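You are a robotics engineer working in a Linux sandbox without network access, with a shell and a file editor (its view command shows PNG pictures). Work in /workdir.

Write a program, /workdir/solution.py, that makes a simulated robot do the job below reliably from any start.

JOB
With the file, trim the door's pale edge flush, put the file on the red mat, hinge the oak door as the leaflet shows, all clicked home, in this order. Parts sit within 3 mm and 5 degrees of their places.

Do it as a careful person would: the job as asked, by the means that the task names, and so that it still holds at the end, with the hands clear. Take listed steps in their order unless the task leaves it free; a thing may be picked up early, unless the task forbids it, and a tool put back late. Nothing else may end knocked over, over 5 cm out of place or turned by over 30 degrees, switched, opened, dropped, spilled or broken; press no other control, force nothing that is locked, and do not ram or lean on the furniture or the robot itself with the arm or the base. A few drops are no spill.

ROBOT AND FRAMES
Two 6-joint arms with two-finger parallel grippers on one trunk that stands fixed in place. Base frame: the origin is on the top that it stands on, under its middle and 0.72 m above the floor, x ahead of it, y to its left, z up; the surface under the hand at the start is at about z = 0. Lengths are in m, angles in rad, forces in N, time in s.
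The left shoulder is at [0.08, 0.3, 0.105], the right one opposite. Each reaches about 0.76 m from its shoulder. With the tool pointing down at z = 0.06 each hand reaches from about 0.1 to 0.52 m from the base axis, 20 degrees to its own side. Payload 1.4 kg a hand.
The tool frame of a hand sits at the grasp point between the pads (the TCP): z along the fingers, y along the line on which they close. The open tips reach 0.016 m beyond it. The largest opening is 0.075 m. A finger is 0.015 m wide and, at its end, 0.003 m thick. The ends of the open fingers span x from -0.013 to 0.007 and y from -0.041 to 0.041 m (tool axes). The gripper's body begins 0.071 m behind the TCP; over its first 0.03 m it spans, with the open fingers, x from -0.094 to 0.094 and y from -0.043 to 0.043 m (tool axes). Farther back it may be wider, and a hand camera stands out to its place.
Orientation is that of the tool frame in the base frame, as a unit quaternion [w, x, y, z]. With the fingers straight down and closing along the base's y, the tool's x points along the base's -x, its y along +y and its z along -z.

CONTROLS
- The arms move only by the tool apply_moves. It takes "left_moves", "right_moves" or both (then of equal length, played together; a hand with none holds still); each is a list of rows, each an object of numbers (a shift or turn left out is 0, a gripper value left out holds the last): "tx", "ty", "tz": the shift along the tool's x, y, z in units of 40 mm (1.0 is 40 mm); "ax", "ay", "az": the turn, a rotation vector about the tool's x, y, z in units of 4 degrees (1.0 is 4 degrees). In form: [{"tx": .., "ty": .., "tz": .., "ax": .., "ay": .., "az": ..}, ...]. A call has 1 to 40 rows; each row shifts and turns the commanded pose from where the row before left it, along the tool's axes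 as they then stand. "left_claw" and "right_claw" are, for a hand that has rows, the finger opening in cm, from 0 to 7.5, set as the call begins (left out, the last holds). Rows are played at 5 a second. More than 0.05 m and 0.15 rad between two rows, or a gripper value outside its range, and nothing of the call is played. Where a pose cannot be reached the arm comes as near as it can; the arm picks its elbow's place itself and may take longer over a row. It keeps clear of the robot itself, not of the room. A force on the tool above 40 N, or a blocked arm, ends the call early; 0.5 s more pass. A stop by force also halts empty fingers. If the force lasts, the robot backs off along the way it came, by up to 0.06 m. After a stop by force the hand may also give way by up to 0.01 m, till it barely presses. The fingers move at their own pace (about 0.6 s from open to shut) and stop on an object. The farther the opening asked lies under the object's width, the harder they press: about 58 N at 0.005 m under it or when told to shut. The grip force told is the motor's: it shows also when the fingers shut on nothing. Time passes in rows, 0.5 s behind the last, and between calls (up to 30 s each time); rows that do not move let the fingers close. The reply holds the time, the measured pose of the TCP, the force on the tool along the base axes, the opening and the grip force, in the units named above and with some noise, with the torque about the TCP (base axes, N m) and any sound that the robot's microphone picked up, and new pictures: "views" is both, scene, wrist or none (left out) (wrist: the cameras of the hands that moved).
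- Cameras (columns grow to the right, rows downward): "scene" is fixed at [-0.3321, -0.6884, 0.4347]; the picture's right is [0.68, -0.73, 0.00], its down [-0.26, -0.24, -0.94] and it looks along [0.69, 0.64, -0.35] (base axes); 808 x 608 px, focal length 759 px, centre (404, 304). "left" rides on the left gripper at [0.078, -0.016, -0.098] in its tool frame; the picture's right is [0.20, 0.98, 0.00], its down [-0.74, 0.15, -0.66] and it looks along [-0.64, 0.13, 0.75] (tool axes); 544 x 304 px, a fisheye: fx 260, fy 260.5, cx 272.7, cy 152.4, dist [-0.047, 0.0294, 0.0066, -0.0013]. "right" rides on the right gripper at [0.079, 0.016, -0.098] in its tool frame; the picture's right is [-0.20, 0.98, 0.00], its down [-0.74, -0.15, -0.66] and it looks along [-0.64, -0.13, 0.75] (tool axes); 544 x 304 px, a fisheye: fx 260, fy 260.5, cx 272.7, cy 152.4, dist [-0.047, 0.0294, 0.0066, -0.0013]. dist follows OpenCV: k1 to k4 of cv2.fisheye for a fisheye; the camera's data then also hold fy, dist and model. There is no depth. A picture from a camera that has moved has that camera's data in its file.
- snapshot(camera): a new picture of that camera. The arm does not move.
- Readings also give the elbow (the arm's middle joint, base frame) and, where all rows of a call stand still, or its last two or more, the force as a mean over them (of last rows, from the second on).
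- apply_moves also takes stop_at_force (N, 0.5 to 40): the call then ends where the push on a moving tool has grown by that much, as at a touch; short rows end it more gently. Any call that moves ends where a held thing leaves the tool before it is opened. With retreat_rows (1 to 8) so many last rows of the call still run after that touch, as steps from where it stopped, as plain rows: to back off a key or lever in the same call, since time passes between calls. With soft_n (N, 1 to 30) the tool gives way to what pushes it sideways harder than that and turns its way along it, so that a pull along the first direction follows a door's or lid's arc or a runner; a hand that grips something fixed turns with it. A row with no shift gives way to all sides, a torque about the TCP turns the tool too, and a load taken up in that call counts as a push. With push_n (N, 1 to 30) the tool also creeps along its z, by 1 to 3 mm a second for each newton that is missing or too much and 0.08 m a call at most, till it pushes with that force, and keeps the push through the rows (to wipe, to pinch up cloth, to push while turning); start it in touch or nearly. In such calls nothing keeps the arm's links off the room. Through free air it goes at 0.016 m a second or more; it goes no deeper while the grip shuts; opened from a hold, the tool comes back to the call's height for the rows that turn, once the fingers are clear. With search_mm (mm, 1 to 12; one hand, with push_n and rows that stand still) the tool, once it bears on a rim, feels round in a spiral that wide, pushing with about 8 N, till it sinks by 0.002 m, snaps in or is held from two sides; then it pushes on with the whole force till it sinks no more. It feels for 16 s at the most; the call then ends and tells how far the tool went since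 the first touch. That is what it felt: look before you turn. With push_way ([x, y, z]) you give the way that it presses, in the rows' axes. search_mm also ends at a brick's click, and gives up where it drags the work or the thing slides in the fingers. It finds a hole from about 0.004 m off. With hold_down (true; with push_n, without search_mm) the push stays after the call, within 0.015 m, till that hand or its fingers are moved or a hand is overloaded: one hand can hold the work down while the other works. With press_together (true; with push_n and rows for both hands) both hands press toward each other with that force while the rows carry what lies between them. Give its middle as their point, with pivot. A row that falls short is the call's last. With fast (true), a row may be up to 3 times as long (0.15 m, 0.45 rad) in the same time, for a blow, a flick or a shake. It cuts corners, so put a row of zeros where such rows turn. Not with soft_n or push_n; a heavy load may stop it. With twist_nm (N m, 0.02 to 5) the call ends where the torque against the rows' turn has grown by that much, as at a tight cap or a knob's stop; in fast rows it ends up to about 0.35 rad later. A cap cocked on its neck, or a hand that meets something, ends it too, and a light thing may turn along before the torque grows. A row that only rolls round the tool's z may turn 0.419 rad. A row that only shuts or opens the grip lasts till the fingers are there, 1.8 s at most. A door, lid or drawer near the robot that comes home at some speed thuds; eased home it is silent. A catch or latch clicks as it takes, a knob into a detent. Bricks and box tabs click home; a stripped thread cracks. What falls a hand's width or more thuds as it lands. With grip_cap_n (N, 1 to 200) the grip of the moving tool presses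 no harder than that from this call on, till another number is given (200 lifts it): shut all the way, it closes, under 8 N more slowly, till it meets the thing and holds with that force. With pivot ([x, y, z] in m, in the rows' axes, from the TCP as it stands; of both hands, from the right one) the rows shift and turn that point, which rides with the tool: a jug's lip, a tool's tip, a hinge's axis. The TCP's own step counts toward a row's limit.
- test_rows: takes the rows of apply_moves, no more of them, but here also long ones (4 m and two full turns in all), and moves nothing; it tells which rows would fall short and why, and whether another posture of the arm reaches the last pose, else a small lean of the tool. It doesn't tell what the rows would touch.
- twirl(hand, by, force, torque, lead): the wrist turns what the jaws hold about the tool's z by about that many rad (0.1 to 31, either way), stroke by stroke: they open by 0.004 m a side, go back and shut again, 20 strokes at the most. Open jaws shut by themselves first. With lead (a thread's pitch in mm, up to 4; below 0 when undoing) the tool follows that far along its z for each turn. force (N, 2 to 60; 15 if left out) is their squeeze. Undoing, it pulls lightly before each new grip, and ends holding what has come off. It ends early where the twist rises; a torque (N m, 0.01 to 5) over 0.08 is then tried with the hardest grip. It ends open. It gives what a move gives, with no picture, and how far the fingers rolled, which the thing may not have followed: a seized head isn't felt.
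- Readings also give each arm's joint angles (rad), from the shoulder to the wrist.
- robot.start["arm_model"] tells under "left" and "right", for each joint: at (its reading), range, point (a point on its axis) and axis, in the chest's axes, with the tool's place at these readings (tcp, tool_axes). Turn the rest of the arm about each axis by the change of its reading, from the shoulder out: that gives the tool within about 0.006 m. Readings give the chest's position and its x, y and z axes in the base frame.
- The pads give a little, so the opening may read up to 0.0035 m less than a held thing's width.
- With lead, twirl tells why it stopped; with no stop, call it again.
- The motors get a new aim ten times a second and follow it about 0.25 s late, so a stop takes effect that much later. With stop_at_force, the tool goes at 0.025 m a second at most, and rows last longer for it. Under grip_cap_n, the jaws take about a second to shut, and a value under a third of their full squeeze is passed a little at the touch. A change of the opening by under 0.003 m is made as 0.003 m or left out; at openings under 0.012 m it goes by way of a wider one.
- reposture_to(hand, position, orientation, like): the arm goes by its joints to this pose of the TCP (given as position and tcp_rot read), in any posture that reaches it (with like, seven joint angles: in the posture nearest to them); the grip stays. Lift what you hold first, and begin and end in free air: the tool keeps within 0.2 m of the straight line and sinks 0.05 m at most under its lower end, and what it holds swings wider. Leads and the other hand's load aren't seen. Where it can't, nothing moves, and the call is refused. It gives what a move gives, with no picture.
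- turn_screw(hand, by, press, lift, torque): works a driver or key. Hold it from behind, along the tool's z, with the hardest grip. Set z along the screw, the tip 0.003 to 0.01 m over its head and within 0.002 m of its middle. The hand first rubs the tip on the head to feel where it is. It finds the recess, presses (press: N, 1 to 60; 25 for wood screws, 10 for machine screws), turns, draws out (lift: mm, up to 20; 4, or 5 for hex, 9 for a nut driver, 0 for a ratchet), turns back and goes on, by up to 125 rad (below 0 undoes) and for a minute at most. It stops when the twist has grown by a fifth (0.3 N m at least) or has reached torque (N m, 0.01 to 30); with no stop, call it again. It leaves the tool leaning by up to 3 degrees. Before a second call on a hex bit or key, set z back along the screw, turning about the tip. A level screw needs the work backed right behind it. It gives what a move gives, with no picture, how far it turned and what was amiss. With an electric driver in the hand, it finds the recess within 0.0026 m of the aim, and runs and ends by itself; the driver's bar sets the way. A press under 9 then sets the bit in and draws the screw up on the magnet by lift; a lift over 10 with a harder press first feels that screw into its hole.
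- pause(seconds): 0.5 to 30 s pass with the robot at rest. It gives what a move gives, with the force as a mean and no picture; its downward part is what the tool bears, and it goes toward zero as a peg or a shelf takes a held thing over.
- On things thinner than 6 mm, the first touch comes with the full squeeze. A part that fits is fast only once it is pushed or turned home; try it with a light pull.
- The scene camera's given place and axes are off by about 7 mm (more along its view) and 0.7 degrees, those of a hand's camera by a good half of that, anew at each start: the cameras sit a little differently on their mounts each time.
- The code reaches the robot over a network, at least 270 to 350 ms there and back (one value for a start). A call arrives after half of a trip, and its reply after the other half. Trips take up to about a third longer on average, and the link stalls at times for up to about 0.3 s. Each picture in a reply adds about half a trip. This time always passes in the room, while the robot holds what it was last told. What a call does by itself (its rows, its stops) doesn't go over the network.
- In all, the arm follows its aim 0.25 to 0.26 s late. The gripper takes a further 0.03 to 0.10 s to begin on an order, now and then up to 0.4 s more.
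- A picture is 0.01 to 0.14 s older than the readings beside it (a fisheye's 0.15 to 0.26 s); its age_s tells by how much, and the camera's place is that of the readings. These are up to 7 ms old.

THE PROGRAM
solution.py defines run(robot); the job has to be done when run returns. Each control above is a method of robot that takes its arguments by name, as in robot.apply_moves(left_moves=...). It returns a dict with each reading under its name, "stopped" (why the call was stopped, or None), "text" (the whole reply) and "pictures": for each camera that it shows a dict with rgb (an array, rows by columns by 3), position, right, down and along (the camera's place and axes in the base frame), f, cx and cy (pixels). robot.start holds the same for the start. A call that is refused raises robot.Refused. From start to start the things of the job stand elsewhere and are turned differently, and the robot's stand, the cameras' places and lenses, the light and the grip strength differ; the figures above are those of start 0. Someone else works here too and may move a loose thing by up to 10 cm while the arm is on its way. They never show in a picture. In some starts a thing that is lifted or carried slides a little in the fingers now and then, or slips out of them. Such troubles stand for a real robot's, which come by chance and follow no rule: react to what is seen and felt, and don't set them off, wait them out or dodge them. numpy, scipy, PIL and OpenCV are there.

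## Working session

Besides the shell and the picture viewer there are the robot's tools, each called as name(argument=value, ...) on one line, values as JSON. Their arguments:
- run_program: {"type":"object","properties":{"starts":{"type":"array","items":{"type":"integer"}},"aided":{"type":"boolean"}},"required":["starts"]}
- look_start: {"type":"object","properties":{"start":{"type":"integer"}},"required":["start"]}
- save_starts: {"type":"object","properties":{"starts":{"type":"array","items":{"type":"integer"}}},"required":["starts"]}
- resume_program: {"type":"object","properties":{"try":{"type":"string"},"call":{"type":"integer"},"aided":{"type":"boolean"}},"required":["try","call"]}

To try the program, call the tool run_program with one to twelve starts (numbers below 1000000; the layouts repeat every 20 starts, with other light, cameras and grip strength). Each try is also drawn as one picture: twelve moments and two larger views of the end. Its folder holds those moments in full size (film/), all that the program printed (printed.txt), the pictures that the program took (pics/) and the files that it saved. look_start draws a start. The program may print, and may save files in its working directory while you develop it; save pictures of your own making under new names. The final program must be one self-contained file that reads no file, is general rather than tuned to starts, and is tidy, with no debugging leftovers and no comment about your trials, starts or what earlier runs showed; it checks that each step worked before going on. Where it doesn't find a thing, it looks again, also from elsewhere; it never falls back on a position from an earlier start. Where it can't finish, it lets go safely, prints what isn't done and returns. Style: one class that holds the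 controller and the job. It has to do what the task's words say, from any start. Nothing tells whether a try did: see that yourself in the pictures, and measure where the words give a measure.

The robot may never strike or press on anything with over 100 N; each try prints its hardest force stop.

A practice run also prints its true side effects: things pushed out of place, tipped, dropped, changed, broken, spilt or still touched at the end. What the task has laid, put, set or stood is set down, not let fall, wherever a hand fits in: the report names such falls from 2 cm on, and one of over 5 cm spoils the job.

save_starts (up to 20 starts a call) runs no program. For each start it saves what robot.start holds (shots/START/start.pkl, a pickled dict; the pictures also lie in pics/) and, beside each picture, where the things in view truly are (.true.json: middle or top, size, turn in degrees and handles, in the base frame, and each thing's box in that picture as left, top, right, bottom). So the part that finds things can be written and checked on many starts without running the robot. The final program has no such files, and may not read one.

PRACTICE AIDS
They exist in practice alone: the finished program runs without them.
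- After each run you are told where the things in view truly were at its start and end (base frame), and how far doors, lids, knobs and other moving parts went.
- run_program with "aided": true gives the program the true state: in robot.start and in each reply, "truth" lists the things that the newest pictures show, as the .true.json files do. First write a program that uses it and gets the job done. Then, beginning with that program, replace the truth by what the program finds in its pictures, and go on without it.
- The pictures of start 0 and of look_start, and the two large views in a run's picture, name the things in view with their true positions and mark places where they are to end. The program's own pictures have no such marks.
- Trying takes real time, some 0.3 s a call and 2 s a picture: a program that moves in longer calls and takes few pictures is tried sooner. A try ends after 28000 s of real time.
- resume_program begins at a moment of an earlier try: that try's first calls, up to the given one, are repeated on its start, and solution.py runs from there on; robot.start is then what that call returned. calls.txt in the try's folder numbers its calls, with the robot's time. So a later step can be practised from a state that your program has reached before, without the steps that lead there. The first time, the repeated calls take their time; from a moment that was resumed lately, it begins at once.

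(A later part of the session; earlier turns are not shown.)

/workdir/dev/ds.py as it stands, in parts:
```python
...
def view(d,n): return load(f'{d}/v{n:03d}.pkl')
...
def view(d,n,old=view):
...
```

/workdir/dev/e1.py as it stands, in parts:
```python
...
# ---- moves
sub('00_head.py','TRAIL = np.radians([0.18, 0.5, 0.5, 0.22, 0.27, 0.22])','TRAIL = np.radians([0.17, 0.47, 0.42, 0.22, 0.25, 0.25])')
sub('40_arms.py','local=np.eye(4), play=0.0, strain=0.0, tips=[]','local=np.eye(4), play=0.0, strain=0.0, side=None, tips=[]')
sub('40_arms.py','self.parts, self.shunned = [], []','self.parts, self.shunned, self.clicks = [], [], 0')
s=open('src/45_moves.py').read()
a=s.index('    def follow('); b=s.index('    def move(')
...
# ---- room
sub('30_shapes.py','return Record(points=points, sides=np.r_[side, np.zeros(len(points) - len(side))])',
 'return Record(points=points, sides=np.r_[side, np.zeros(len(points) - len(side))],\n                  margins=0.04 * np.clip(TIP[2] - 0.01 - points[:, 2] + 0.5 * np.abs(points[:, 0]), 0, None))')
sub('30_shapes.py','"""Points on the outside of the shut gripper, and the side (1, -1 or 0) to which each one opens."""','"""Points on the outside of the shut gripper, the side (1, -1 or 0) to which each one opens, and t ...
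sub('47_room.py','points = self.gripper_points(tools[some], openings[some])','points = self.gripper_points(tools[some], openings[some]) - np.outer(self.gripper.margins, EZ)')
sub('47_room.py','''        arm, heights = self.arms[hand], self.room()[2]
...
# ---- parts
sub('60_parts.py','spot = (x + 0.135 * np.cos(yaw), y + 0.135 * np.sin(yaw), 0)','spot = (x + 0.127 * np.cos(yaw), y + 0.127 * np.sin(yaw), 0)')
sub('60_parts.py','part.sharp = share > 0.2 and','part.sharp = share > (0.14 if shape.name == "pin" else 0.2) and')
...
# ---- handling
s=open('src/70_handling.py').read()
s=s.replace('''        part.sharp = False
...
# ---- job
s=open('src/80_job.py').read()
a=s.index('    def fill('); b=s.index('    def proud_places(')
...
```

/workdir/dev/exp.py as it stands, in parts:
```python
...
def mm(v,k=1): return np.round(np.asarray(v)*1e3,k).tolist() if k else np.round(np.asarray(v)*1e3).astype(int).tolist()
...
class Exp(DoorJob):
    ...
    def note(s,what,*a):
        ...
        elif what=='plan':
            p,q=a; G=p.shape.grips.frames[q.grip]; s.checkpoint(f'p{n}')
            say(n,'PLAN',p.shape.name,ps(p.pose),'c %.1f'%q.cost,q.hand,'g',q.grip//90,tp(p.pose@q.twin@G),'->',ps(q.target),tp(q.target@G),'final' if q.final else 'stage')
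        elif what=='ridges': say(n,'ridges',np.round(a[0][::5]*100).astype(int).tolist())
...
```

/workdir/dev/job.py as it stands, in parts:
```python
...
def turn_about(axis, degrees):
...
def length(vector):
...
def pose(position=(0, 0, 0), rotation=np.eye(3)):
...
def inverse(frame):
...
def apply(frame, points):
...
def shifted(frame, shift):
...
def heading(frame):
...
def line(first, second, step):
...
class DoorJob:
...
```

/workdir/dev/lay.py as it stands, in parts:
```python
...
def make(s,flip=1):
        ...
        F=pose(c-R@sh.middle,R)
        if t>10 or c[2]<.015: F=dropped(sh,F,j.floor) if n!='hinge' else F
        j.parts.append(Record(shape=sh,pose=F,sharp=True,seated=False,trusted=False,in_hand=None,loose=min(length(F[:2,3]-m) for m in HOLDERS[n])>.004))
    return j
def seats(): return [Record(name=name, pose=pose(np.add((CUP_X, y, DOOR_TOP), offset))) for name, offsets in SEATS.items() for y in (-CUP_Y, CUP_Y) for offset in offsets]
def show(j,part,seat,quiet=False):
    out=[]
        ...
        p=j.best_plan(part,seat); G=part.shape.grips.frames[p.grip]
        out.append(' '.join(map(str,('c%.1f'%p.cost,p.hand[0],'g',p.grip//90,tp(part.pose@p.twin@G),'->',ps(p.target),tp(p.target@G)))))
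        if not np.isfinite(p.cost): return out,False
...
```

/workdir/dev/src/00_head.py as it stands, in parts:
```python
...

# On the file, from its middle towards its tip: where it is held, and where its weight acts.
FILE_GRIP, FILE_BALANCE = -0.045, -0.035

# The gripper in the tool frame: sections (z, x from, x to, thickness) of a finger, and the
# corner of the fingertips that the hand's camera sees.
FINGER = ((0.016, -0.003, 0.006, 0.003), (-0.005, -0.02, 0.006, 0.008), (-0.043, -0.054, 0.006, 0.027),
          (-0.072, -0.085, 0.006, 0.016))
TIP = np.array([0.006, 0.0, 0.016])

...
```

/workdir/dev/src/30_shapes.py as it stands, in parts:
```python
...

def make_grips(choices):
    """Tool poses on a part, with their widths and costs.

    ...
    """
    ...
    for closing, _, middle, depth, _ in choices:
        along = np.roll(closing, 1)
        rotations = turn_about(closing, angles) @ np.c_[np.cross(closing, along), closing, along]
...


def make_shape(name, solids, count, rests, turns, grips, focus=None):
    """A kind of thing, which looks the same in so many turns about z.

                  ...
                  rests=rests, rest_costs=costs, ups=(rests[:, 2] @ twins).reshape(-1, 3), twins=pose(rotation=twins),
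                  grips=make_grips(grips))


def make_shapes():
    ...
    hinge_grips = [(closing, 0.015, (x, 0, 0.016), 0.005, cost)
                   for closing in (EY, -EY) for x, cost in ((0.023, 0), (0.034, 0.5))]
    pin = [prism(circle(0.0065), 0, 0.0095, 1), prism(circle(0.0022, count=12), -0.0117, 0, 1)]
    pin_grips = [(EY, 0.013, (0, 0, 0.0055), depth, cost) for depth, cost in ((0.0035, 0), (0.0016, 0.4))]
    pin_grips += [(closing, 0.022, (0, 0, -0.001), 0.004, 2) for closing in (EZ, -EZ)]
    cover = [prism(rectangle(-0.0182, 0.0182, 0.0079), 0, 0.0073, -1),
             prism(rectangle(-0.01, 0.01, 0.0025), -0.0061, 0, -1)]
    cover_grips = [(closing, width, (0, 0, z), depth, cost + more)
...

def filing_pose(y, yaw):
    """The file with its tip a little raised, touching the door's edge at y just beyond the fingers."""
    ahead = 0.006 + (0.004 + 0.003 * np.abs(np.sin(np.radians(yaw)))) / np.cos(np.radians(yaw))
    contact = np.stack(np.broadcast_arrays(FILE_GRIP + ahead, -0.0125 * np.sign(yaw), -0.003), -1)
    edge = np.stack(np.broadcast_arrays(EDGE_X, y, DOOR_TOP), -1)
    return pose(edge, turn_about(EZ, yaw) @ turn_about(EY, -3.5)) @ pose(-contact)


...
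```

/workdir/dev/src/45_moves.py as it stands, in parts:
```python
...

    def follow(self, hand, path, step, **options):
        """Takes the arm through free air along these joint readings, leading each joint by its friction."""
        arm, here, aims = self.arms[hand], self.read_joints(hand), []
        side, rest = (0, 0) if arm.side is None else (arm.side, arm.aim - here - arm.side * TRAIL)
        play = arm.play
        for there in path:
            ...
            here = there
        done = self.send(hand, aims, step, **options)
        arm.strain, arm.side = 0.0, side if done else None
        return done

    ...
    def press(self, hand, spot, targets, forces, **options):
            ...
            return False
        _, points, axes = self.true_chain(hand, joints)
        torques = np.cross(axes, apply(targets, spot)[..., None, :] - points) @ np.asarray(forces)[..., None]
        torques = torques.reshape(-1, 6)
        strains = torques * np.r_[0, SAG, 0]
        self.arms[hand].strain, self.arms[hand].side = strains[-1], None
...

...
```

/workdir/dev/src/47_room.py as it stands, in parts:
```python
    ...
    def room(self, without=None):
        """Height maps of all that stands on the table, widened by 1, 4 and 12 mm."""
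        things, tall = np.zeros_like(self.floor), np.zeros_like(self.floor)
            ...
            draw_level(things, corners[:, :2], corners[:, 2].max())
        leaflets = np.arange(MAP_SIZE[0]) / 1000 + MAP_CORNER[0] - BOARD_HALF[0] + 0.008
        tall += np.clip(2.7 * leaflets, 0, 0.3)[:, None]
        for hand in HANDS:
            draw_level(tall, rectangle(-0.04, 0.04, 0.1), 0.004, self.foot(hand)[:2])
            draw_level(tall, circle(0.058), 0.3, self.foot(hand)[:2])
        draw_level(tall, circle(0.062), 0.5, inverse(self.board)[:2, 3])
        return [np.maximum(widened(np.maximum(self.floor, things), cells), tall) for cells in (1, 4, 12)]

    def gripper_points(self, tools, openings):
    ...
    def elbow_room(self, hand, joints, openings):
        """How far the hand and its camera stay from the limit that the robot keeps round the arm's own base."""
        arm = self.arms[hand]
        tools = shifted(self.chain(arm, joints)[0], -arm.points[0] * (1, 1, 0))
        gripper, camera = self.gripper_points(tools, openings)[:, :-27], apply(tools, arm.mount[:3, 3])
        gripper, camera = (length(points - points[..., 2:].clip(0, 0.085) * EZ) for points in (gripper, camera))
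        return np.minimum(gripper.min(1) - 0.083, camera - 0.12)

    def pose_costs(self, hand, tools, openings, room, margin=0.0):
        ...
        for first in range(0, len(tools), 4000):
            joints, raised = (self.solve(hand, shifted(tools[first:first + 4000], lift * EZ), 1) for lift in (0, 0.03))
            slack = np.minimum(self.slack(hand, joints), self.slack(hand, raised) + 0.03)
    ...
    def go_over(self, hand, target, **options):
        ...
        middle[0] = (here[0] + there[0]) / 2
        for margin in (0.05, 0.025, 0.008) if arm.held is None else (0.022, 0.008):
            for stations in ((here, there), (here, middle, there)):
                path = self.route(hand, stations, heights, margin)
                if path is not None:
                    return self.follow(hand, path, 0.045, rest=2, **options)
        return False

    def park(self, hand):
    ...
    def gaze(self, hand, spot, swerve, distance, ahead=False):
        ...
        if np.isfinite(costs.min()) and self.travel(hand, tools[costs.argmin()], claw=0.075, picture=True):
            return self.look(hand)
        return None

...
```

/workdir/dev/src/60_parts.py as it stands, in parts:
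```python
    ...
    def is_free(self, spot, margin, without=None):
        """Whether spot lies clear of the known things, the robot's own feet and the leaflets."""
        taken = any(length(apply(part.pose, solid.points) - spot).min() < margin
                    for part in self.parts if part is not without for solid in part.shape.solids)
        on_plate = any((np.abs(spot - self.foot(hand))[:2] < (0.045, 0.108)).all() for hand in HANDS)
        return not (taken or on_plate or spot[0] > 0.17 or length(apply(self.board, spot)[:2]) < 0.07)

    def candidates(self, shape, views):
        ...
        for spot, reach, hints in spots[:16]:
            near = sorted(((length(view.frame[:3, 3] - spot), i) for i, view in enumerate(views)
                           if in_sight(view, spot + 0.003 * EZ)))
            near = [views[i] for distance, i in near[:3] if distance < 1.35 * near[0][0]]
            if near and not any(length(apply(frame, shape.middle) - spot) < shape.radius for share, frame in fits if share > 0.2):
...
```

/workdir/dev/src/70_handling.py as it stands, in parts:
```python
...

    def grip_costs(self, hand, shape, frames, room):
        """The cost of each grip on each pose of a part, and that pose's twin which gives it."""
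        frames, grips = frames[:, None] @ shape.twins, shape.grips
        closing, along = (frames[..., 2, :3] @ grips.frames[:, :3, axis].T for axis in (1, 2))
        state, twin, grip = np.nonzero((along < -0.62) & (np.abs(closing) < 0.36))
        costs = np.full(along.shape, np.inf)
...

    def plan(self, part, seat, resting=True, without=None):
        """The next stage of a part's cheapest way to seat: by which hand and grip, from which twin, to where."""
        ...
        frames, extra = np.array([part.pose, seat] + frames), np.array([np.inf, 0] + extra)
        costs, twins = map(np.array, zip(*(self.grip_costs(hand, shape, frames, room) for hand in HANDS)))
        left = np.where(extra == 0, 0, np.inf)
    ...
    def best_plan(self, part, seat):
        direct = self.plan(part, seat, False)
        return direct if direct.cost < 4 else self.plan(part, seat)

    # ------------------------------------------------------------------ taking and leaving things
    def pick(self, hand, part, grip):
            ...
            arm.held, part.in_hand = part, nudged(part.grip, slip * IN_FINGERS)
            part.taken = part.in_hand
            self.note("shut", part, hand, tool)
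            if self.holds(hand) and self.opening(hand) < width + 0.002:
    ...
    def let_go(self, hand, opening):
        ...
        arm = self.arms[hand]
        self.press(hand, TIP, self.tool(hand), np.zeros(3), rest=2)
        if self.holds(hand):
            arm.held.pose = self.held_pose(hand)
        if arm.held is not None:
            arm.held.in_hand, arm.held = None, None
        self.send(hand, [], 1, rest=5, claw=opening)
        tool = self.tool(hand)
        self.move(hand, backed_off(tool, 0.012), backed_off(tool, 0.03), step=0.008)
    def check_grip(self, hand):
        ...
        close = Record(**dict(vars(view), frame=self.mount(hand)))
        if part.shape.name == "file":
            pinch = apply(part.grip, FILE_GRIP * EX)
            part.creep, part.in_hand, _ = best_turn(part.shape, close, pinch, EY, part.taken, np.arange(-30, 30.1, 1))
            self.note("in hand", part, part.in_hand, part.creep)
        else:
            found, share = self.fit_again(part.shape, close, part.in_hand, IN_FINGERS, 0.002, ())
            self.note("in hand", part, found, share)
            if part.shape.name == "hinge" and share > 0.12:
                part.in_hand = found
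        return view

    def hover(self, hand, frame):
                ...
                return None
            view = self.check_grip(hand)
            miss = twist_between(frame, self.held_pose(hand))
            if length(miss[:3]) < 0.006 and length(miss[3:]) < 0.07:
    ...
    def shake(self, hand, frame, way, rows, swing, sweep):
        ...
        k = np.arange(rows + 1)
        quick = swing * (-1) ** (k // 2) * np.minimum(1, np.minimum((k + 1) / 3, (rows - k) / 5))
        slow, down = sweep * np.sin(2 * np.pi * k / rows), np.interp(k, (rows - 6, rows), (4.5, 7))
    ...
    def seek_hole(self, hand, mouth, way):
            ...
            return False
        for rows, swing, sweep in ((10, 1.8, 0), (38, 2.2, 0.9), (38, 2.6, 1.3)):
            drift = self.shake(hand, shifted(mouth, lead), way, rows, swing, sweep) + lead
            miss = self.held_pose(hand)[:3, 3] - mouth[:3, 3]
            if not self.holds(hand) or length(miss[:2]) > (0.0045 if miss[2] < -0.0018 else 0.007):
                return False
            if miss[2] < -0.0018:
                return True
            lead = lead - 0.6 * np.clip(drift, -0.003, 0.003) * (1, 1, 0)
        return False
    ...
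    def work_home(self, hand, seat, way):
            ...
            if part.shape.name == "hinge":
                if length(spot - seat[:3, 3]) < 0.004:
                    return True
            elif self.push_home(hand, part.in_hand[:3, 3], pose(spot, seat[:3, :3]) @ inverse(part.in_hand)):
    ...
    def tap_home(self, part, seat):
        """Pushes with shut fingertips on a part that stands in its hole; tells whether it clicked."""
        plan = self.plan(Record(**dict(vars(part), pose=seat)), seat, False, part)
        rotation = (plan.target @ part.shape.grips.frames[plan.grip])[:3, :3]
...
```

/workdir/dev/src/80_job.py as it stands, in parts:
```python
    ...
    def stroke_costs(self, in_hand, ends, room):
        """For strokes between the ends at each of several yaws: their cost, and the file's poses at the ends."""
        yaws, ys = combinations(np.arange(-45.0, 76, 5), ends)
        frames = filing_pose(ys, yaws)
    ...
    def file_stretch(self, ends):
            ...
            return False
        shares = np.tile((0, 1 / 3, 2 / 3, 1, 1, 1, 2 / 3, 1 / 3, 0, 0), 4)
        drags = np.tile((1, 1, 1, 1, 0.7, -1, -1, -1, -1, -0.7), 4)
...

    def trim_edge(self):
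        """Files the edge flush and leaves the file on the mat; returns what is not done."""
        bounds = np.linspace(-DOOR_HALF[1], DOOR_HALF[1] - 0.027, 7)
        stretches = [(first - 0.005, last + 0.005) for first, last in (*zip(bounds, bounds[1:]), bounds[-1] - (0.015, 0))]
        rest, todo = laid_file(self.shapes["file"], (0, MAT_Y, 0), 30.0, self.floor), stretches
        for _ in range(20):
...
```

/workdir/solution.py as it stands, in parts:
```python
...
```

View /workdir/pics/a.png

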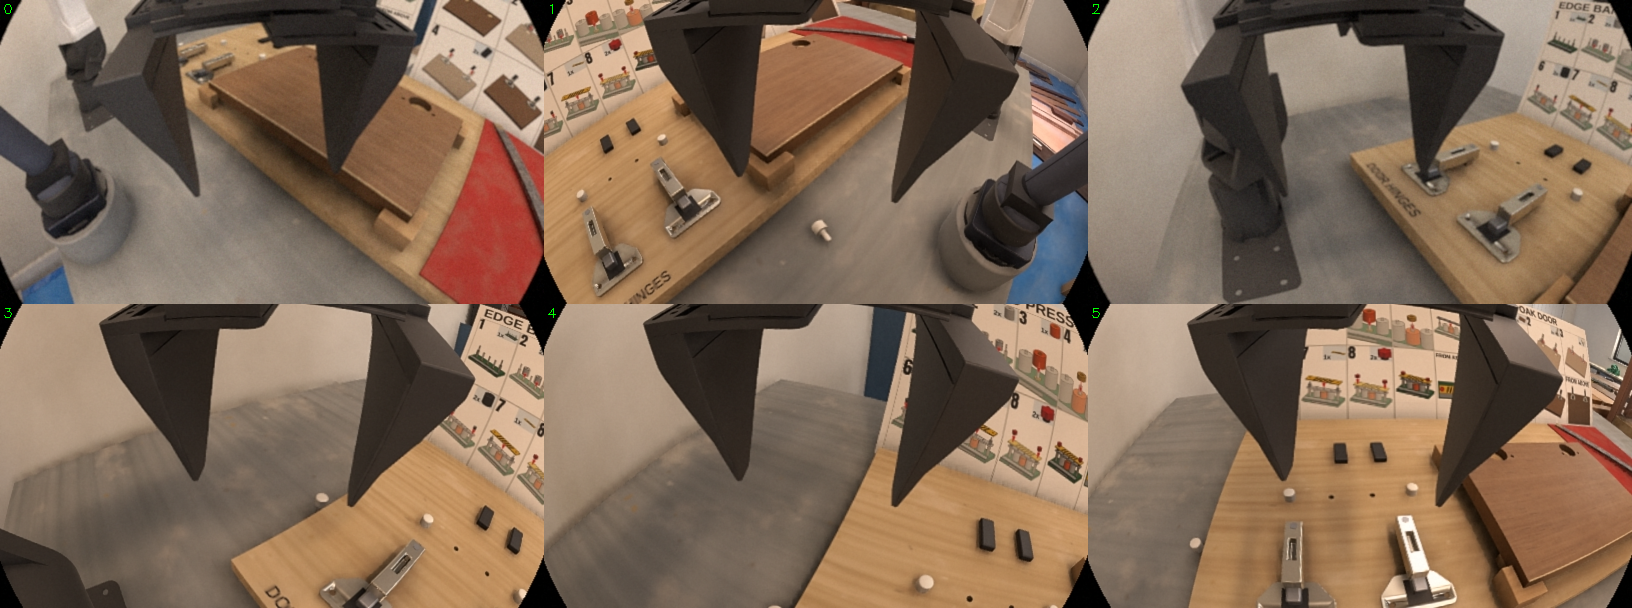

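```bash
cd /workdir/dev; cp -r src src_028; cat > e3.py <<'E'
from sub import sub
# --- head
sub('00_head.py','''# On the file, from its middle towards its tip: where it is held, and where its weight acts.
FILE_GRIP, FILE_BALANCE = -0.045, -0.035
''','''# On the file, from its middle towards its tip: where it is held, and where its weight acts.
FILE_GRIP, FILE_BALANCE = -0.045, -0.035

# For each kind of thing: its weight (N), and how deep it must have sunk to count as in its hole.
WEIGHTS = {"file": 2.2, "hinge": 0.5, "pin": 0.0, "cover": 0.0}
SUNK = {"hinge": 0.005, "pin": 0.0018, "cover": 0.003}
''')
sub('00_head.py','''# The gripper in the tool frame: sections (z, x from, x to, thickness) of a finger, and the
# corner of the fingertips that the hand's camera sees.''','''# The gripper in the tool frame: sections (z, x from, x to, thickness) of a finger, the corner of
# the fingertips that the hand's camera sees, and the point about which a held thing turns.''')
sub('00_head.py','TIP = np.array([0.006, 0.0, 0.016])','TIP, PINCH = np.array([0.006, 0.0, 0.016]), np.array([0.0, 0.0, 0.011])')
# --- shapes
sub('30_shapes.py','along = np.roll(closing, 1)','along = np.eye(3)[np.flatnonzero(closing == 0)[-1]]')
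sub('30_shapes.py','((0.023, 0), (0.034, 0.5))','((0.017, 0), (0.024, 0.4), (0.034, 1.5))')
sub('30_shapes.py','''for closing in (EZ, -EZ)]
''','''for closing in (EZ, -EZ)]
    pin_grips += [(turn_about(EX, askew) @ EY, 0.015, (0, 0, 0.005), 0.0016, 5) for askew in (-50.0, -30.0, 30.0, 50.0)]
''')
sub('30_shapes.py','''def filing_pose(y, yaw):
    """The file with its tip a little raised, touching the door's edge at y just beyond the fingers."""
    ahead = 0.006 + (0.004 + 0.003 * np.abs(np.sin(np.radians(yaw)))) / np.cos(np.radians(yaw))
    contact = np.stack(np.broadcast_arrays(FILE_GRIP + ahead, -0.0125 * np.sign(yaw), -0.003), -1)
    edge = np.stack(np.broadcast_arrays(EDGE_X, y, DOOR_TOP), -1)
    return pose(edge, turn_about(EZ, yaw) @ turn_about(EY, -3.5)) @ pose(-contact)
''','''def filing_contact(yaw):
    """The point of the blade, just beyond the fingers, that bears on the door's edge."""
    ahead = 0.006 + (0.004 + 0.003 * np.abs(np.sin(np.radians(yaw)))) / np.cos(np.radians(yaw))
    return np.stack(np.broadcast_arrays(FILE_GRIP + ahead, -0.0125 * np.sign(yaw), -0.003), -1)


def filing_pose(y, yaw):
    """The file with its tip a little raised, on the edge at y or as near to that as it can go without running off."""
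    last = DOOR_HALF[1] - 0.022
    edge = np.stack(np.broadcast_arrays(EDGE_X, np.sign(yaw) * np.minimum(np.sign(yaw) * y, last), DOOR_TOP), -1)
    return pose(edge, turn_about(EZ, yaw) @ turn_about(EY, -3.5)) @ pose(-filing_contact(yaw))
''')
# --- moves
sub('45_moves.py','''    def follow(self, hand, path, step, **options):
        """Takes the arm through free air along these joint readings, leading each joint by its friction."""
        arm, here, aims = self.arms[hand], self.read_joints(hand), []
        side, rest = (0, 0) if arm.side is None else (arm.side, arm.aim - here - arm.side * TRAIL)
''','''    def torques(self, hand, joints, spot=PINCH, forces=0):
        """What the joints need to carry the held thing and to make these forces at the tool's spot."""
        held = self.arms[hand].held
        tools, points, axes = self.true_chain(hand, joints)
        forces = forces + EZ * (WEIGHTS[held.shape.name] if held else 0)
        return (np.cross(axes, apply(tools, spot)[..., None, :] - points) @ forces[..., None])[..., 0]

    def astray(self, hand):
        """After a free move: how much farther the aim lies from the joints than friction and load explain."""
        arm, joints = self.arms[hand], self.read_joints(hand)
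        return arm.aim - joints - arm.side * TRAIL - self.torques(hand, joints) / STIFFNESS

    def follow(self, hand, path, step, **options):
        """Takes the arm through free air along these joint readings, leading each joint by its friction."""
        arm, here, aims = self.arms[hand], self.read_joints(hand), []
        side, rest = (0, 0) if arm.side is None else (arm.side, self.astray(hand))
''')
sub('45_moves.py','''        done = self.send(hand, aims, step, **options)
''','''        done = self.send(hand, aims + self.torques(hand, np.array(path)) / STIFFNESS, step, **options)
''')
sub('45_moves.py','''        _, points, axes = self.true_chain(hand, joints)
        torques = np.cross(axes, apply(targets, spot)[..., None, :] - points) @ np.asarray(forces)[..., None]
        torques = torques.reshape(-1, 6)
''','''        torques = self.torques(hand, joints, spot, forces).reshape(-1, 6)
''')
# --- room
sub('47_room.py','''        """Height maps of all that stands on the table, widened by 1, 4 and 12 mm."""''','''        """Height maps of all that stands on the table: a tight and a loose one for poses, and one for routes."""''')
sub('47_room.py','''            draw_level(tall, circle(0.058), 0.3, self.foot(hand)[:2])
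        draw_level(tall, circle(0.062), 0.5, inverse(self.board)[:2, 3])
        return [np.maximum(widened(np.maximum(self.floor, things), cells), tall) for cells in (1, 4, 12)]
''','''            draw_level(tall, circle(0.051), 0.3, self.foot(hand)[:2])
        draw_level(tall, circle(0.055), 0.5, inverse(self.board)[:2, 3])
        return [np.maximum(widened(np.maximum(self.floor, things), cells), widened(tall, more))
                for cells, more in ((1, 7), (4, 10), (12, 0))]
''')
sub('47_room.py','BOARD_HALF[0] + 0.008','BOARD_HALF[0] + 0.002')
sub('47_room.py','rectangle(-0.04, 0.04, 0.1)','rectangle(-0.035, 0.035, 0.095)')
sub('47_room.py','''        """How far the hand and its camera stay from the limit that the robot keeps round the arm's own base."""
        arm = self.arms[hand]
        tools = shifted(self.chain(arm, joints)[0], -arm.points[0] * (1, 1, 0))
        gripper, camera = self.gripper_points(tools, openings)[:, :-27], apply(tools, arm.mount[:3, 3])
        gripper, camera = (length(points - points[..., 2:].clip(0, 0.085) * EZ) for points in (gripper, camera))
        return np.minimum(gripper.min(1) - 0.083, camera - 0.12)
''','''        """How far the hand and its camera stay from the limit that the robot keeps round the arms' bases."""
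        arm = self.arms[hand]
        tools = self.chain(arm, joints)[0]
        points = np.concatenate([self.gripper_points(tools, openings)[:, :-27], apply(tools, arm.mount[None, :3, 3])], 1)
        own = points[..., 1:2] * arm.points[0, 1] > 0
        points = points - arm.points[0] * (1, 0, 0) - np.where(own, 1, -1) * arm.points[0] * EY
        distances = length(points - np.minimum(points[..., 2:], np.where(own, 0.085, 0.35)) * EZ)
        return np.minimum(distances[:, :-1].min(1) - 0.083, distances[:, -1] - 0.12)
''')
sub('47_room.py','''        for margin in (0.05, 0.025, 0.008) if arm.held is None else (0.022, 0.008):
            for stations in ((here, there), (here, middle, there)):
                path = self.route(hand, stations, heights, margin)
                if path is not None:
                    return self.follow(hand, path, 0.045, rest=2, **options)
        return False
''','''        out, back = (np.r_[np.clip(0.5 * joints[0], -0.5, 0.5), joints[1:]] for joints in (here, there))
        for stations in ((here, there), (here, middle, there), (here, out, middle, back, there)):
            for margin in (0.05, 0.025, 0.008) if arm.held is None else (0.022, 0.008):
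                path = self.route(hand, stations, heights, margin)
                if path is not None:
                    done = self.follow(hand, path, 0.045, rest=2, **options)
                    arm.aim = arm.aim - (0.35 * self.astray(hand) if done else 0)
                    return done
        return False
''')
# --- parts
sub('60_parts.py','''        taken = any(length(apply(part.pose, solid.points) - spot).min() < margin
                    for part in self.parts if part is not without for solid in part.shape.solids)
''','''        taken = any(length(apply(part.pose, points) - spot).min() < margin for part in self.parts if part is not without
                    for points in [part.shape.middle] + [solid.points for solid in part.shape.solids])
''')
sub('60_parts.py','spot[0] > 0.17 or length(apply(self.board, spot)[:2]) < 0.07)','spot[0] > 0.17 or apply(self.board, spot)[0] < 0.06)')
sub('60_parts.py','''            near = sorted(((length(view.frame[:3, 3] - spot), i) for i, view in enumerate(views)
                           if in_sight(view, spot + 0.003 * EZ)))
''','''            shown = [in_sight(view, ring(spot + 0.006 * EZ, 0.014, 8)[0]).mean() for view in views]
            near = sorted((length(view.frame[:3, 3] - spot) / shown[i], i) for i, view in enumerate(views) if shown[i] > 0.3)
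''')
# --- handling
sub('70_handling.py','''    def grip_costs(self, hand, shape, frames, room):
        """The cost of each grip on each pose of a part, and that pose's twin which gives it."""''','''    def grip_costs(self, hand, shape, frames, room, most=3):
        """The cost of each grip (up to a cost of its own of most) on each pose of a part, and the twin which gives it."""''')
sub('70_handling.py','(np.abs(closing) < 0.36))','(np.abs(closing) < 0.45) & (grips.costs <= most))')
sub('70_handling.py','def plan(self, part, seat, resting=True, without=None):','def plan(self, part, seat, resting, most=3, without=None):')
sub('70_handling.py','self.grip_costs(hand, shape, frames, room) for','self.grip_costs(hand, shape, frames, room, most) for')
sub('70_handling.py','''        direct = self.plan(part, seat, False)
        return direct if direct.cost < 4 else self.plan(part, seat)
''','''        """A plan without a new grip on the way if that is easy, and with awkward grips only if nothing else does."""
        for resting, most, easy in ((False, 3, 4), (True, 3, 10), (True, 9, np.inf)):
            plan = self.plan(part, seat, resting, most)
            if plan.cost < easy:
                break
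        return plan
''')
sub('70_handling.py','seat, False, part)','seat, False, without=part)')
sub('70_handling.py','''            part.taken = part.in_hand
''','''            part.taken, arm.side = part.in_hand, None
''')
sub('70_handling.py','''        self.press(hand, TIP, self.tool(hand), np.zeros(3), rest=2)
        if self.holds(hand):
            arm.held.pose = self.held_pose(hand)
        if arm.held is not None:
            arm.held.in_hand, arm.held = None, None
''','''        if self.holds(hand):
            arm.held.pose = self.held_pose(hand)
        if arm.held is not None:
            arm.held.in_hand, arm.held = None, None
        self.press(hand, TIP, self.tool(hand), np.zeros(3), rest=2)
''')
sub('70_handling.py','''        if part.shape.name == "file":
            pinch = apply(part.grip, FILE_GRIP * EX)
            part.creep, part.in_hand, _ = best_turn(part.shape, close, pinch, EY, part.taken, np.arange(-30, 30.1, 1))
            self.note("in hand", part, part.in_hand, part.creep)
        else:
            found, share = self.fit_again(part.shape, close, part.in_hand, IN_FINGERS, 0.002, ())
            self.note("in hand", part, found, share)
            if part.shape.name == "hinge" and share > 0.12:
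                part.in_hand = found
        return view
''','''        if part.shape.name in ("file", "hinge"):
            part.creep, found, share = best_turn(part.shape, close, PINCH, EY, part.taken, np.arange(-30, 30.1, 1))
            if part.shape.name == "hinge":
                found, share = self.fit_again(part.shape, close, found, IN_FINGERS, 0.002, ())
            self.note("in hand", part, found, share)
            part.in_hand = found if share > 0.06 or part.shape.name == "file" else part.in_hand
        return view
''')
sub('70_handling.py','np.minimum(1, np.minimum((k + 1) / 3, (rows - k) / 5))','np.clip(np.minimum((k - 1) / 4, (rows - k) / 5), 0, 1)')
sub('70_handling.py','''        self.look(hand)
        self.note("shake"''','''        self.check_grip(hand)
        self.note("shake"''')
sub('70_handling.py','((10, 1.8, 0), (38, 2.2, 0.9), (38, 2.6, 1.3))','((12, 1.8, 0), (34, 2.2, 0.9), (34, 2.6, 1.3))')
sub('70_handling.py','''            if not self.holds(hand) or length(miss[:2]) > (0.0045 if miss[2] < -0.0018 else 0.007):
                return False
            if miss[2] < -0.0018:
                return True
''','''            sunk = miss[2] < -SUNK[part.shape.name]
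            if not self.holds(hand) or length(miss[:2]) > (0.0045 if sunk else 0.009):
                return False
            if sunk:
                return True
''')
sub('70_handling.py','''                if length(spot - seat[:3, 3]) < 0.004:
''','''                if length(spot - seat[:3, 3]) < 0.004 and self.held_pose(hand)[2, 2] > np.cos(np.radians(5)):
''')
# --- job
sub('80_job.py','np.arange(-45.0, 76, 5)','np.arange(-47.5, 76, 5)')
a=open('src/80_job.py').read(); i=a.index('        shares = np.tile('); k=a.index('    def trim_edge')
sub('80_job.py',a[i:k],'''        shares = np.tile((0, 1 / 3, 2 / 3, 1, 1, 1, 2 / 3, 1 / 3, 0, 0), 3)
        forces = np.outer(np.tile((1, 1, 1, 1, 0.7, -1, -1, -1, -1, -0.7), 3), 3 * EY) - 6.5 * EZ
        stroke, contact = last[:3, 3] - first[:3, 3], apply(file.in_hand, filing_contact(heading(first)))
        tools, sound = shifted(first @ inverse(file.in_hand), np.outer(shares, stroke)), True
        self.move("right", tools[0], step=0.008)
        for _ in range(round(0.3 / length(stroke))):
            sound = self.press("right", contact, tools, forces) and self.holds("right")
            miss = self.held_pose("right")[:3, 3] - first[:3, 3]
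            self.note("stroked", first)
            if not sound or miss[2] < -0.006:
                self.shunned.append(("right", tools[0]))
                sound = False
                break
            tools = shifted(tools, -0.5 * miss[0] * EX)
        if self.holds("right"):
            self.move("right", shifted(self.tool("right"), 0.012 * EZ), step=0.01)
        return sound

''')
sub('80_job.py','''        bounds = np.linspace(-DOOR_HALF[1], DOOR_HALF[1] - 0.027, 7)
        stretches = [(first - 0.005, last + 0.005) for first, last in (*zip(bounds, bounds[1:]), bounds[-1] - (0.015, 0))]
''','''        bounds = np.linspace(-DOOR_HALF[1], DOOR_HALF[1], 7)
        stretches = [(first - 0.005, last + 0.005) for first, last in zip(bounds, bounds[1:])]
''')
E
python e3.py && sh build.sh; python - <<'E'
import re
s=open('/workdir/dev/lay.py').read()
s=s.replace("        if t>10 or c[2]<.015: F=dropped(sh,F,j.floor) if n!='hinge' else F\n","""        if t>10 or c[2]<.015: F=dropped(sh,F,j.floor) if n!='hinge' else F
        for k,P,G in load('/workdir/dev/loose.pkl').get(s,[]):
            if k==n and length(P-c)<.005 and length(apply(G,sh.middle)-c)<.005 and flip==1: F=G
        if s==17 and n=='cover' and c[0]<-.17: F=dropped(sh,pose(c-turn_about(EZ,-90.*flip)@turn_about(EX,41.)@sh.middle,turn_about(EZ,-90.*flip)@turn_about(EX,41.)),j.floor)
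""")
open('/workdir/dev/lay.py','w').write(s)
E
time (OMP_NUM_THREADS=1 python lay.py 1 4 5 10 11 17 & OMP_NUM_THREADS=1 python lay.py -1 4 5 10 11 17 > /tmp/b.txt; wait); grep -E "==|t9[01]|t41" /tmp/b.txt
```

```text
== 4
   hinge [-119, 235, 18] t0 h0 2
   pin [-188, 440, 12] t0 h-90 c0.6 l g 0 y90 p12 s0 -> [18, -61, 53] t0 h-45 y-45 p12 s0
   pin [-110, 479, 7] t91 h177 c5.4 l g 0 y87 p9 s-0 -> [-90, -90, 57] t90 h-105 y-60 p10 s-0 | c3.0 r g 1 y-60 p-46 s-0 -> [18, 61, 53] t0 h45 y45 p44 s0
   pin [-234, 223, 7] t91 h-90 cinf l g 0 y90 p-0 s89 -> [-90, 0, 60] t180 h135 y-45 p0 s-0
== 5
   hinge [-194, 380, 15] t15 h-44 c1.9 l g 0 y-45 p12 s14 -> [28, -85, 50] t0 h0 y-0 p16 s0
   pin [-79, 443, 12] t0 h70 c0.7 l g 0 y85 p12 s0 -> [18, -109, 53] t0 h-60 y-60 p12 s0
   pin [-223, 155, 6] t90 h171 c14.2 l g 7 y-138 p12 s-10 -> [50, 385, 24] t90 h-45 y50 p24 s0 | c2.9 l g 1 y-0 p42 s0 -> [18, 109, 53] t0 h90 y90 p-48 s0
== 10
   hinge [-52, 449, 15] t16 h-69 c2.7 l g 0 y-69 p-3 s-16 -> [28, 85, 50] t0 h0 y-0 p0 s0
   pin [-112, 346, 18] t0 h138 c0.4 l g 0 y48 p8 s0 -> [18, -109, 53] t0 h-60 y-60 p8 s0
   pin [-185, -64, 12] t0 h33 c0.7 l g 0 y3 p12 s0 -> [18, 61, 53] t0 h15 y15 p12 s0
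   pin [-192, 217, 7] t90 h174 cinf l g 0 y-6 p-90 s0 -> [-90, -90, 60] t180 h135 y-45 p0 s-0
   cover [-191, 311, 22] t29 h174 c1.7 l g 3 y84 p-5 s0 -> [67, -85, 72] t0 h0 y-90 p24 s0
   cover [-189, 250, 10] t31 h-0 cinf l g 0 y0 p-31 s0 -> [-189, 250, 10] t31 h-0 y0 p-31 s0
== 11
   pin [-231, 297, 7] t91 h-86 c8.0 l g 0 y4 p-29 s0 -> [-125, 285, 24] t90 h-0 y45 p-30 s0 | c2.9 l g 1 y-135 p-46 s-0 -> [18, 109, 53] t0 h-45 y-45 p44 s0
   cover [75, 235, 18] t0 h0 2
== 17
   pin [-223, 209, 7] t90 h17 c5.6 r g 0 y17 p10 s-0 -> [-90, 90, 57] t90 h15 y60 p10 s-0 | c3.0 l g 1 y60 p-46 s-0 -> [18, 109, 53] t0 h-45 y-45 p44 s0
   cover [-186, 308, 6] t41 h-90 cinf l g 0 y-90 p-0 s41 -> [-186, 308, 6] t41 h-90 y-90 p-0 s41
   cover [-52, 446, 6] t41 h16 c10.0 l g 2 y-74 p43 s0 -> [-45, 385, 26] t90 h180 y90 p-6 s0 | c3.8 l g 3 y90 p-46 s0 -> [67, 85, 72] t0 h0 y-90 p44 s0
== 4
   pin [-110, 477, 7] t91 h177 c5.3 l g 0 y87 p7 s0 -> [-90, 0, 57] t90 h-90 y-45 p6 s0 | c3.0 l g 1 y-45 p50 s0 -> [18, 61, 53] t0 h-135 y-135 p-40 s0
   pin [-232, 223, 7] t91 h-90 cinf l g 0 y90 p-0 s-89 -> [-90, 0, 60] t180 h135 y-45 p0 s-0
== 5
   pin [-223, 156, 7] t91 h-98 c13.3 l g 7 y-137 p5 s-10 -> [50, 385, 24] t90 h-45 y50 p16 s0 | c2.9 l g 1 y-0 p42 s0 -> [18, 109, 53] t0 h90 y90 p-48 s0
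== 10
   pin [-192, 218, 7] t91 h83 cinf l g 0 y-97 p-0 s-89 -> [-90, -90, 60] t180 h135 y-45 p0 s-0
== 11
   pin [-229, 297, 7] t91 h-86 c7.7 l g 0 y4 p-27 s-0 -> [-125, 285, 24] t90 h180 y-135 p-26 s-0 | c2.9 l g 1 y-135 p-46 s-0 -> [18, 109, 53] t0 h-45 y-45 p44 s0
== 17
   pin [-225, 209, 7] t91 h106 c5.5 l g 0 y16 p-1 s0 -> [-125, 285, 24] t90 h-0 y45 p-2 s0 | c2.9 l g 1 y-135 p-46 s-0 -> [18, 109, 53] t0 h-45 y-45 p44 s0
   cover [-186, 308, 6] t41 h90 cinf l g 0 y90 p-0 s41 -> [-186, 308, 6] t41 h90 y90 p-0 s41
   cover [-52, 446, 6] t41 h-164 c9.4 l g 2 y-74 p39 s-0 -> [-45, 385, 26] t90 h180 y90 p-10 s0 | c3.8 l g 3 y90 p-46 s0 -> [67, 85, 72] t0 h0 y-90 p44 s0
real	4m14.148s
user	8m0.356s
sys	0m7.145s
```

```bash
cd /workdir/dev; cat > e4.py <<'E'
from sub import sub
a=open('src/30_shapes.py').read(); i=a.index('def make_grips'); k=a.index('def make_shape(')
sub('30_shapes.py',a[i:k],'''def make_grips(choices, turns):
    """Tool poses, with their widths and costs, on a part that looks the same in so many turns about z.

    A choice gives the line that the fingers close on, the width, the point between the pads, how far
    the tips reach beyond it, and a cost; the tool may stand at any angle round that line.
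    """
    frames = []
    for closing, _, middle, depth, _ in choices:
        along = np.eye(3)[np.flatnonzero(closing == 0)[-1]]
        angles = np.arange(0.0, 360 / turns if abs(closing[2]) == 1 else 360, 4.0)
        rotations = turn_about(closing, angles) @ np.c_[np.cross(closing, along), closing, along]
        frames.append(pose(middle, rotations) @ pose((0.3 * depth - 0.0015, 0, depth - TIP[2])))
    widths, costs = (np.repeat([choice[i] for choice in choices], [len(some) for some in frames]) for i in (1, 4))
    return Record(frames=np.concatenate(frames), widths=widths, costs=costs)


''')
sub('30_shapes.py','make_grips(grips))','make_grips(grips, turns))')
sub('70_handling.py','''        state, twin, grip = np.nonzero((along < -0.62) & (np.abs(closing) < 0.45) & (grips.costs <= most))
''','''        level = np.abs(closing) < np.r_[0.45, [0.1] * (len(frames) - 1)][:, None, None]
        state, twin, grip = np.nonzero((along < -0.62) & level & (grips.costs <= most))
''')
sub('47_room.py','lift * EZ), 1) for','lift * EZ), 0) for')
E
python e4.py; sh build.sh; sed -i "s|G=p.shape.grips.frames\[q.grip\]; s.checkpoint|G=p.shape.grips.frames[q.grip]; s.checkpoint|; s|'g',q.grip//90|'g%.0f/%.1f'%(p.shape.grips.widths[q.grip]*1e3,p.shape.grips.costs[q.grip])|" exp.py;  sed -i "s|'g',p.grip//90|'g%.0f/%.1f'%(part.shape.grips.widths[p.grip]*1e3,part.shape.grips.costs[p.grip])|" lay.py
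time (OMP_NUM_THREADS=1 python lay.py 1 0 1 2 3 5 6 7 8 9 | cut -c1-230 & OMP_NUM_THREADS=1 python lay.py 1 11 12 13 14 15 16 18 19 | cut -c1-260 > /tmp/b.txt; wait); cat /tmp/b.txt
```

```text
== 0
   hinge [-119, 235, 18] t0 h0 2
   hinge [-119, 335, 18] t0 h0 2
   pin [-25, 462, 10] t180 h-126 c11.3 l g13/0.4 y24 p4 s-0 -> [-45, 385, 27] t180 h-165 y15 p4 s-0 | c8.6 l g13/0.4 y120 p-44 s0 -> [-90, -90, 57] t90 h-105 y-60 p46 s-0 | c2.9 r g13/0.4 y-60 p-46 s-0 -> [18, 61, 53] t0 h45 y45 p
   pin [-85, 494, 7] t90 h-92 c5.2 l g13/0.0 y88 p2 s0 -> [50, 385, 24] t90 h-30 y15 p2 s0 | c2.9 l g13/0.4 y15 p42 s0 -> [18, 109, 53] t0 h75 y75 p-48 s0
== 1
   hinge [-119, 235, 18] t0 h0 2
   hinge [-119, 335, 18] t0 h0 2
   pin [-186, 249, 12] t0 h-127 cinf l g13/0.0 y-127 p-0 s0 -> [-45, 385, 27] t180 h-165 y15 p-0 s-0
== 2
   pin [0, 443, 12] t0 h-108 c0.8 l g13/0.0 y87 p12 s0 -> [18, -109, 53] t0 h-60 y-60 p12 s0
   pin [-186, 390, 12] t0 h4 c0.5 l g13/0.0 y4 p12 s0 -> [18, 109, 53] t0 h-45 y-45 p12 s0
== 3
   hinge [-119, 235, 18] t0 h0 2
   hinge [-119, 335, 18] t0 h0 2
   pin [34, 486, 7] t91 h162 c5.5 l g13/0.0 y72 p1 s-0 -> [-45, 385, 24] t90 h60 y105 p2 s-0 | c2.9 l g13/0.4 y105 p-46 s-0 -> [18, 109, 53] t0 h-30 y-30 p44 s0
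== 5
   hinge [-194, 380, 15] t15 h-44 c1.9 l g15/0.0 y-45 p12 s14 -> [28, -85, 50] t0 h0 y-0 p16 s0
   pin [-79, 443, 12] t0 h70 c0.7 l g13/0.0 y85 p12 s0 -> [18, -109, 53] t0 h-60 y-60 p12 s0
   pin [-223, 155, 6] t90 h171 cinf l g13/0.0 y171 p-90 s0 -> [-90, 0, 60] t180 h135 y-45 p0 s-0
== 6
   hinge [-119, 235, 18] t0 h0 2
== 7
   hinge [-119, 235, 18] t0 h0 2
   hinge [-200, 351, 11] t1 h14 c2.8 l g15/0.0 y14 p-9 s0 -> [28, 85, 50] t0 h0 y-0 p-8 s0
== 8
   pin [-66, 440, 12] t0 h162 c1.3 l g13/0.4 y87 p12 s0 -> [18, 61, 53] t0 h-60 y-60 p12 s0
   pin [-227, 156, 7] t91 h-105 c3.3 l g13/0.4 y-15 p43 s0 -> [18, 109, 53] t0 h75 y75 p-48 s0
   cover [75, 235, 18] t0 h0 2
== 9
   hinge [-119, 235, 18] t0 h0 2
   hinge [-119, 335, 18] t0 h0 2
   pin [28, 440, 12] t0 h-37 c1.5 l g13/0.0 y83 p8 s0 -> [18, 61, 53] t0 h-60 y-60 p8 s0
   pin [-187, 223, 12] t0 h-113 c2.6 l g13/0.0 y7 p-12 s0 -> [18, 109, 53] t0 h60 y60 p-12 s0
== 11
   pin [-231, 297, 7] t91 h-86 c8.1 l g13/0.0 y4 p-29 s0 -> [-125, 285, 24] t90 h-0 y45 p-30 s0 | c2.9 l g13/0.4 y-135 p-46 s-0 -> [18, 109, 53] t0 h-45 y-45 p44 s0
   cover [75, 235, 18] t0 h0 2
== 12
   hinge [11, 449, 14] t12 h-141 c4.5 l g15/0.0 y39 p-1 s-12 -> [28, 85, 50] t0 h-105 y75 p-4 s0 | c0.9 l g15/0.0 y-105 p12 s0 -> [28, 85, 50] t0 h0 y-0 p12 s0
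   pin [-128, 336, 18] t0 h24 c0.6 l g13/0.0 y54 p8 s0 -> [18, 61, 53] t0 h-60 y-60 p8 s0
   pin [-104, 440, 12] t0 h-96 c1.5 l g13/0.0 y84 p8 s0 -> [18, 109, 53] t0 h-30 y-30 p8 s0
== 13
   pin [-179, 223, 19] t0 h-20 c1.0 r g13/0.0 y70 p20 s-0 -> [18, -109, 53] t0 h45 y45 p20 s0
   pin [-60, 440, 12] t0 h6 c1.3 l g13/0.0 y-84 p8 s0 -> [18, 61, 53] t0 h-60 y-60 p8 s0
   pin [2, 486, 7] t90 h-98 c5.3 l g13/0.0 y82 p6 s0 -> [50, 385, 24] t90 h-30 y15 p6 s0 | c2.9 l g13/0.4 y15 p42 s0 -> [18, 109, 53] t0 h75 y75 p-48 s0
== 14
   pin [-95, 439, 12] t0 h45 c2.7 l g13/0.4 y90 p28 s0 -> [18, -61, 53] t0 h-60 y-60 p28 s0
   pin [-209, 182, 10] t180 h150 c11.3 l g13/0.4 y-45 p-0 s-0 -> [-125, 285, 27] t180 h-180 y0 p-0 s-0 | c8.6 l g13/0.4 y-135 p-44 s0 -> [-90, -90, 57] t90 h-120 y-75 p46 s-0 | c2.9 r g13/0.4 y-75 p-46 s-0 -> [18, 61, 53] t0 h45 y45 p44 s0
   pin [39, 442, 6] t90 h-72 c3.9 l g13/0.4 y-72 p42 s0 -> [18, 109, 53] t0 h75 y75 p-48 s0
   cover [75, 285, 18] t0 h0 2
   cover [-192, 255, 9] t90 h-94 c6.9 l g37/0.4 y-4 p-6 s0 -> [-125, 285, 26] t90 h135 y45 p-6 s0 | c3.8 l g37/0.9 y-135 p-46 s-0 -> [67, 85, 72] t0 h0 y-90 p44 s0
== 15
   hinge [-119, 235, 18] t0 h0 2
   pin [-64, 489, 7] t91 h-164 c5.7 l g13/0.0 y106 p-3 s-0 -> [-45, 385, 24] t90 h75 y120 p-2 s-0 | c2.9 l g13/0.4 y120 p-46 s-0 -> [18, 109, 53] t0 h-30 y-30 p44 s0
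== 16
   hinge [-119, 235, 18] t0 h0 2
   pin [-40, 433, 17] t0 h105 c1.0 l g13/0.4 y30 p20 s0 -> [18, -109, 53] t0 h-60 y-60 p20 s0
   pin [-182, 377, 12] t0 h-59 c5.5 l g13/0.4 y166 p-40 s0 -> [18, 109, 53] t0 h75 y75 p-40 s0
   cover [6, 448, 9] t90 h-178 c6.8 l g37/0.4 y92 p2 s0 -> [-90, 90, 58] t90 h0 y-90 p2 s0 | c3.9 r g37/0.9 y90 p46 s0 -> [67, -85, 72] t0 h0 y-90 p-44 s0
   cover [-192, 303, 9] t90 h-87 cinf l g16/0.0 y62 p-0 s90 -> [-192, 303, 9] t90 h-87 y62 p-0 s90
== 18
   pin [-14, 447, 7] t91 h177 c5.6 l g13/0.0 y87 p-3 s-0 -> [-45, 385, 24] t90 h60 y105 p-2 s-0 | c2.9 l g13/0.4 y105 p-46 s-0 -> [18, 109, 53] t0 h-30 y-30 p44 s0
== 19
   pin [-78, 439, 12] t0 h-46 c2.7 l g13/0.4 y89 p28 s0 -> [18, -61, 53] t0 h-60 y-60 p28 s0
   pin [-186, 347, 12] t0 h21 cinf l g13/0.0 y21 p-0 s0 -> [-125, 285, 27] t180 h-180 y0 p-0 s-0
   pin [-46, 489, 7] t90 h-80 c5.5 l g13/0.0 y100 p2 s0 -> [50, 385, 24] t90 h-45 y-0 p2 s0 | c3.0 l g13/0.4 y-0 p42 s0 -> [18, 109, 53] t0 h75 y75 p-48 s0
   cover [-197, 193, 6] t41 h-111 c3.2 r g37/0.9 y-21 p-3 s0 -> [67, -85, 72] t0 h0 y-90 p-44 s0
real	1m14.708s
user	2m19.383s
sys	0m2.401s
```

```bash
cd /workdir; ls runs/026_start26 runs/026_start46; head -c 1500 runs/026_start26/printed.txt; echo; grep -l probe dev/*.py; cat runs/026_start26/solution.py 2>/dev/null | head -50
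```

```text
runs/026_start26:
calls.txt
film
film.png
pics
printed.txt
probes.pkl
solution.py

runs/026_start46:
calls.txt
film
film.png
pics
printed.txt
probes.pkl
solution.py
right hand would fall short: row 1, 2, 3, 4, 5, 6, 7, 8, 9, 10, 11, 12, 13, 36, 37, 38 (row 1: joint 4 at its end (1 is at the shoulder); short by 0.116 m and 0.524 rad; no clear posture reaches the last pose from here)

dev/t27.py
dev/t28.py
import sys,re; sys.path.insert(0,'/workdir/dev')
from exp import *
def probe(j,h,T0,way,n=37,step=.006):
    arm=j.arms[h]; here=j.chain(arm,arm.aim)[0]; t=twist_between(here,T0); A=here[:3,:3].T
    rows=[dict(zip(("tx","ty","tz","ax","ay","az"),np.r_[A@t[:3]/.04,np.degrees(A@t[3:])/4].tolist()))]
    d=T0[:3,:3].T@way*step/.04; rows+=[dict(tx=d[0],ty=d[1],tz=d[2])]*n
    o=j.robot.r.test_rows(**{h+'_moves':rows}); m=re.search(r'\(row (\d+): ([^;]*); short by ([\d.]+) m and ([\d.]+)',o['text'])
    if not m: return None,o['text']
    k=int(m.group(1)); return (k,shifted(T0,way*(step*(k-1)-float(m.group(3)))),m.group(2)),o['text']
def run(robot):
    j=Exp(robot); R=np.random.default_rng(int(j.num)); out=[]
    for i in range(160):
        h='left' if i%2 else 'right'; arm=j.arms[h]; sg=1 if h=='left' else -1
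        b=R.uniform(-75,20)*sg; rel=R.uniform(-100,100); p=R.uniform(-40,45); z=R.uniform(.005,.13)
        u=turn_about(EZ,float(b))@EX
        if i%4<2: T0=tool_pose(arm.points[0]*(1,1,0)+u*.31+z*EZ,b+rel,p); way=-u
        else:
            T0=tool_pose((.28,R.uniform(-.05,.15)*sg,z),-sg*40+rel,p); way=-EX
        r,text=probe(j,h,T0,way); out.append((h,i%4<2,b,rel,p,z,T0,way,r,text))
    pickle.dump((out,j.arms),open('probes.pkl','wb'))
    print(out[0][-1][:600])
```

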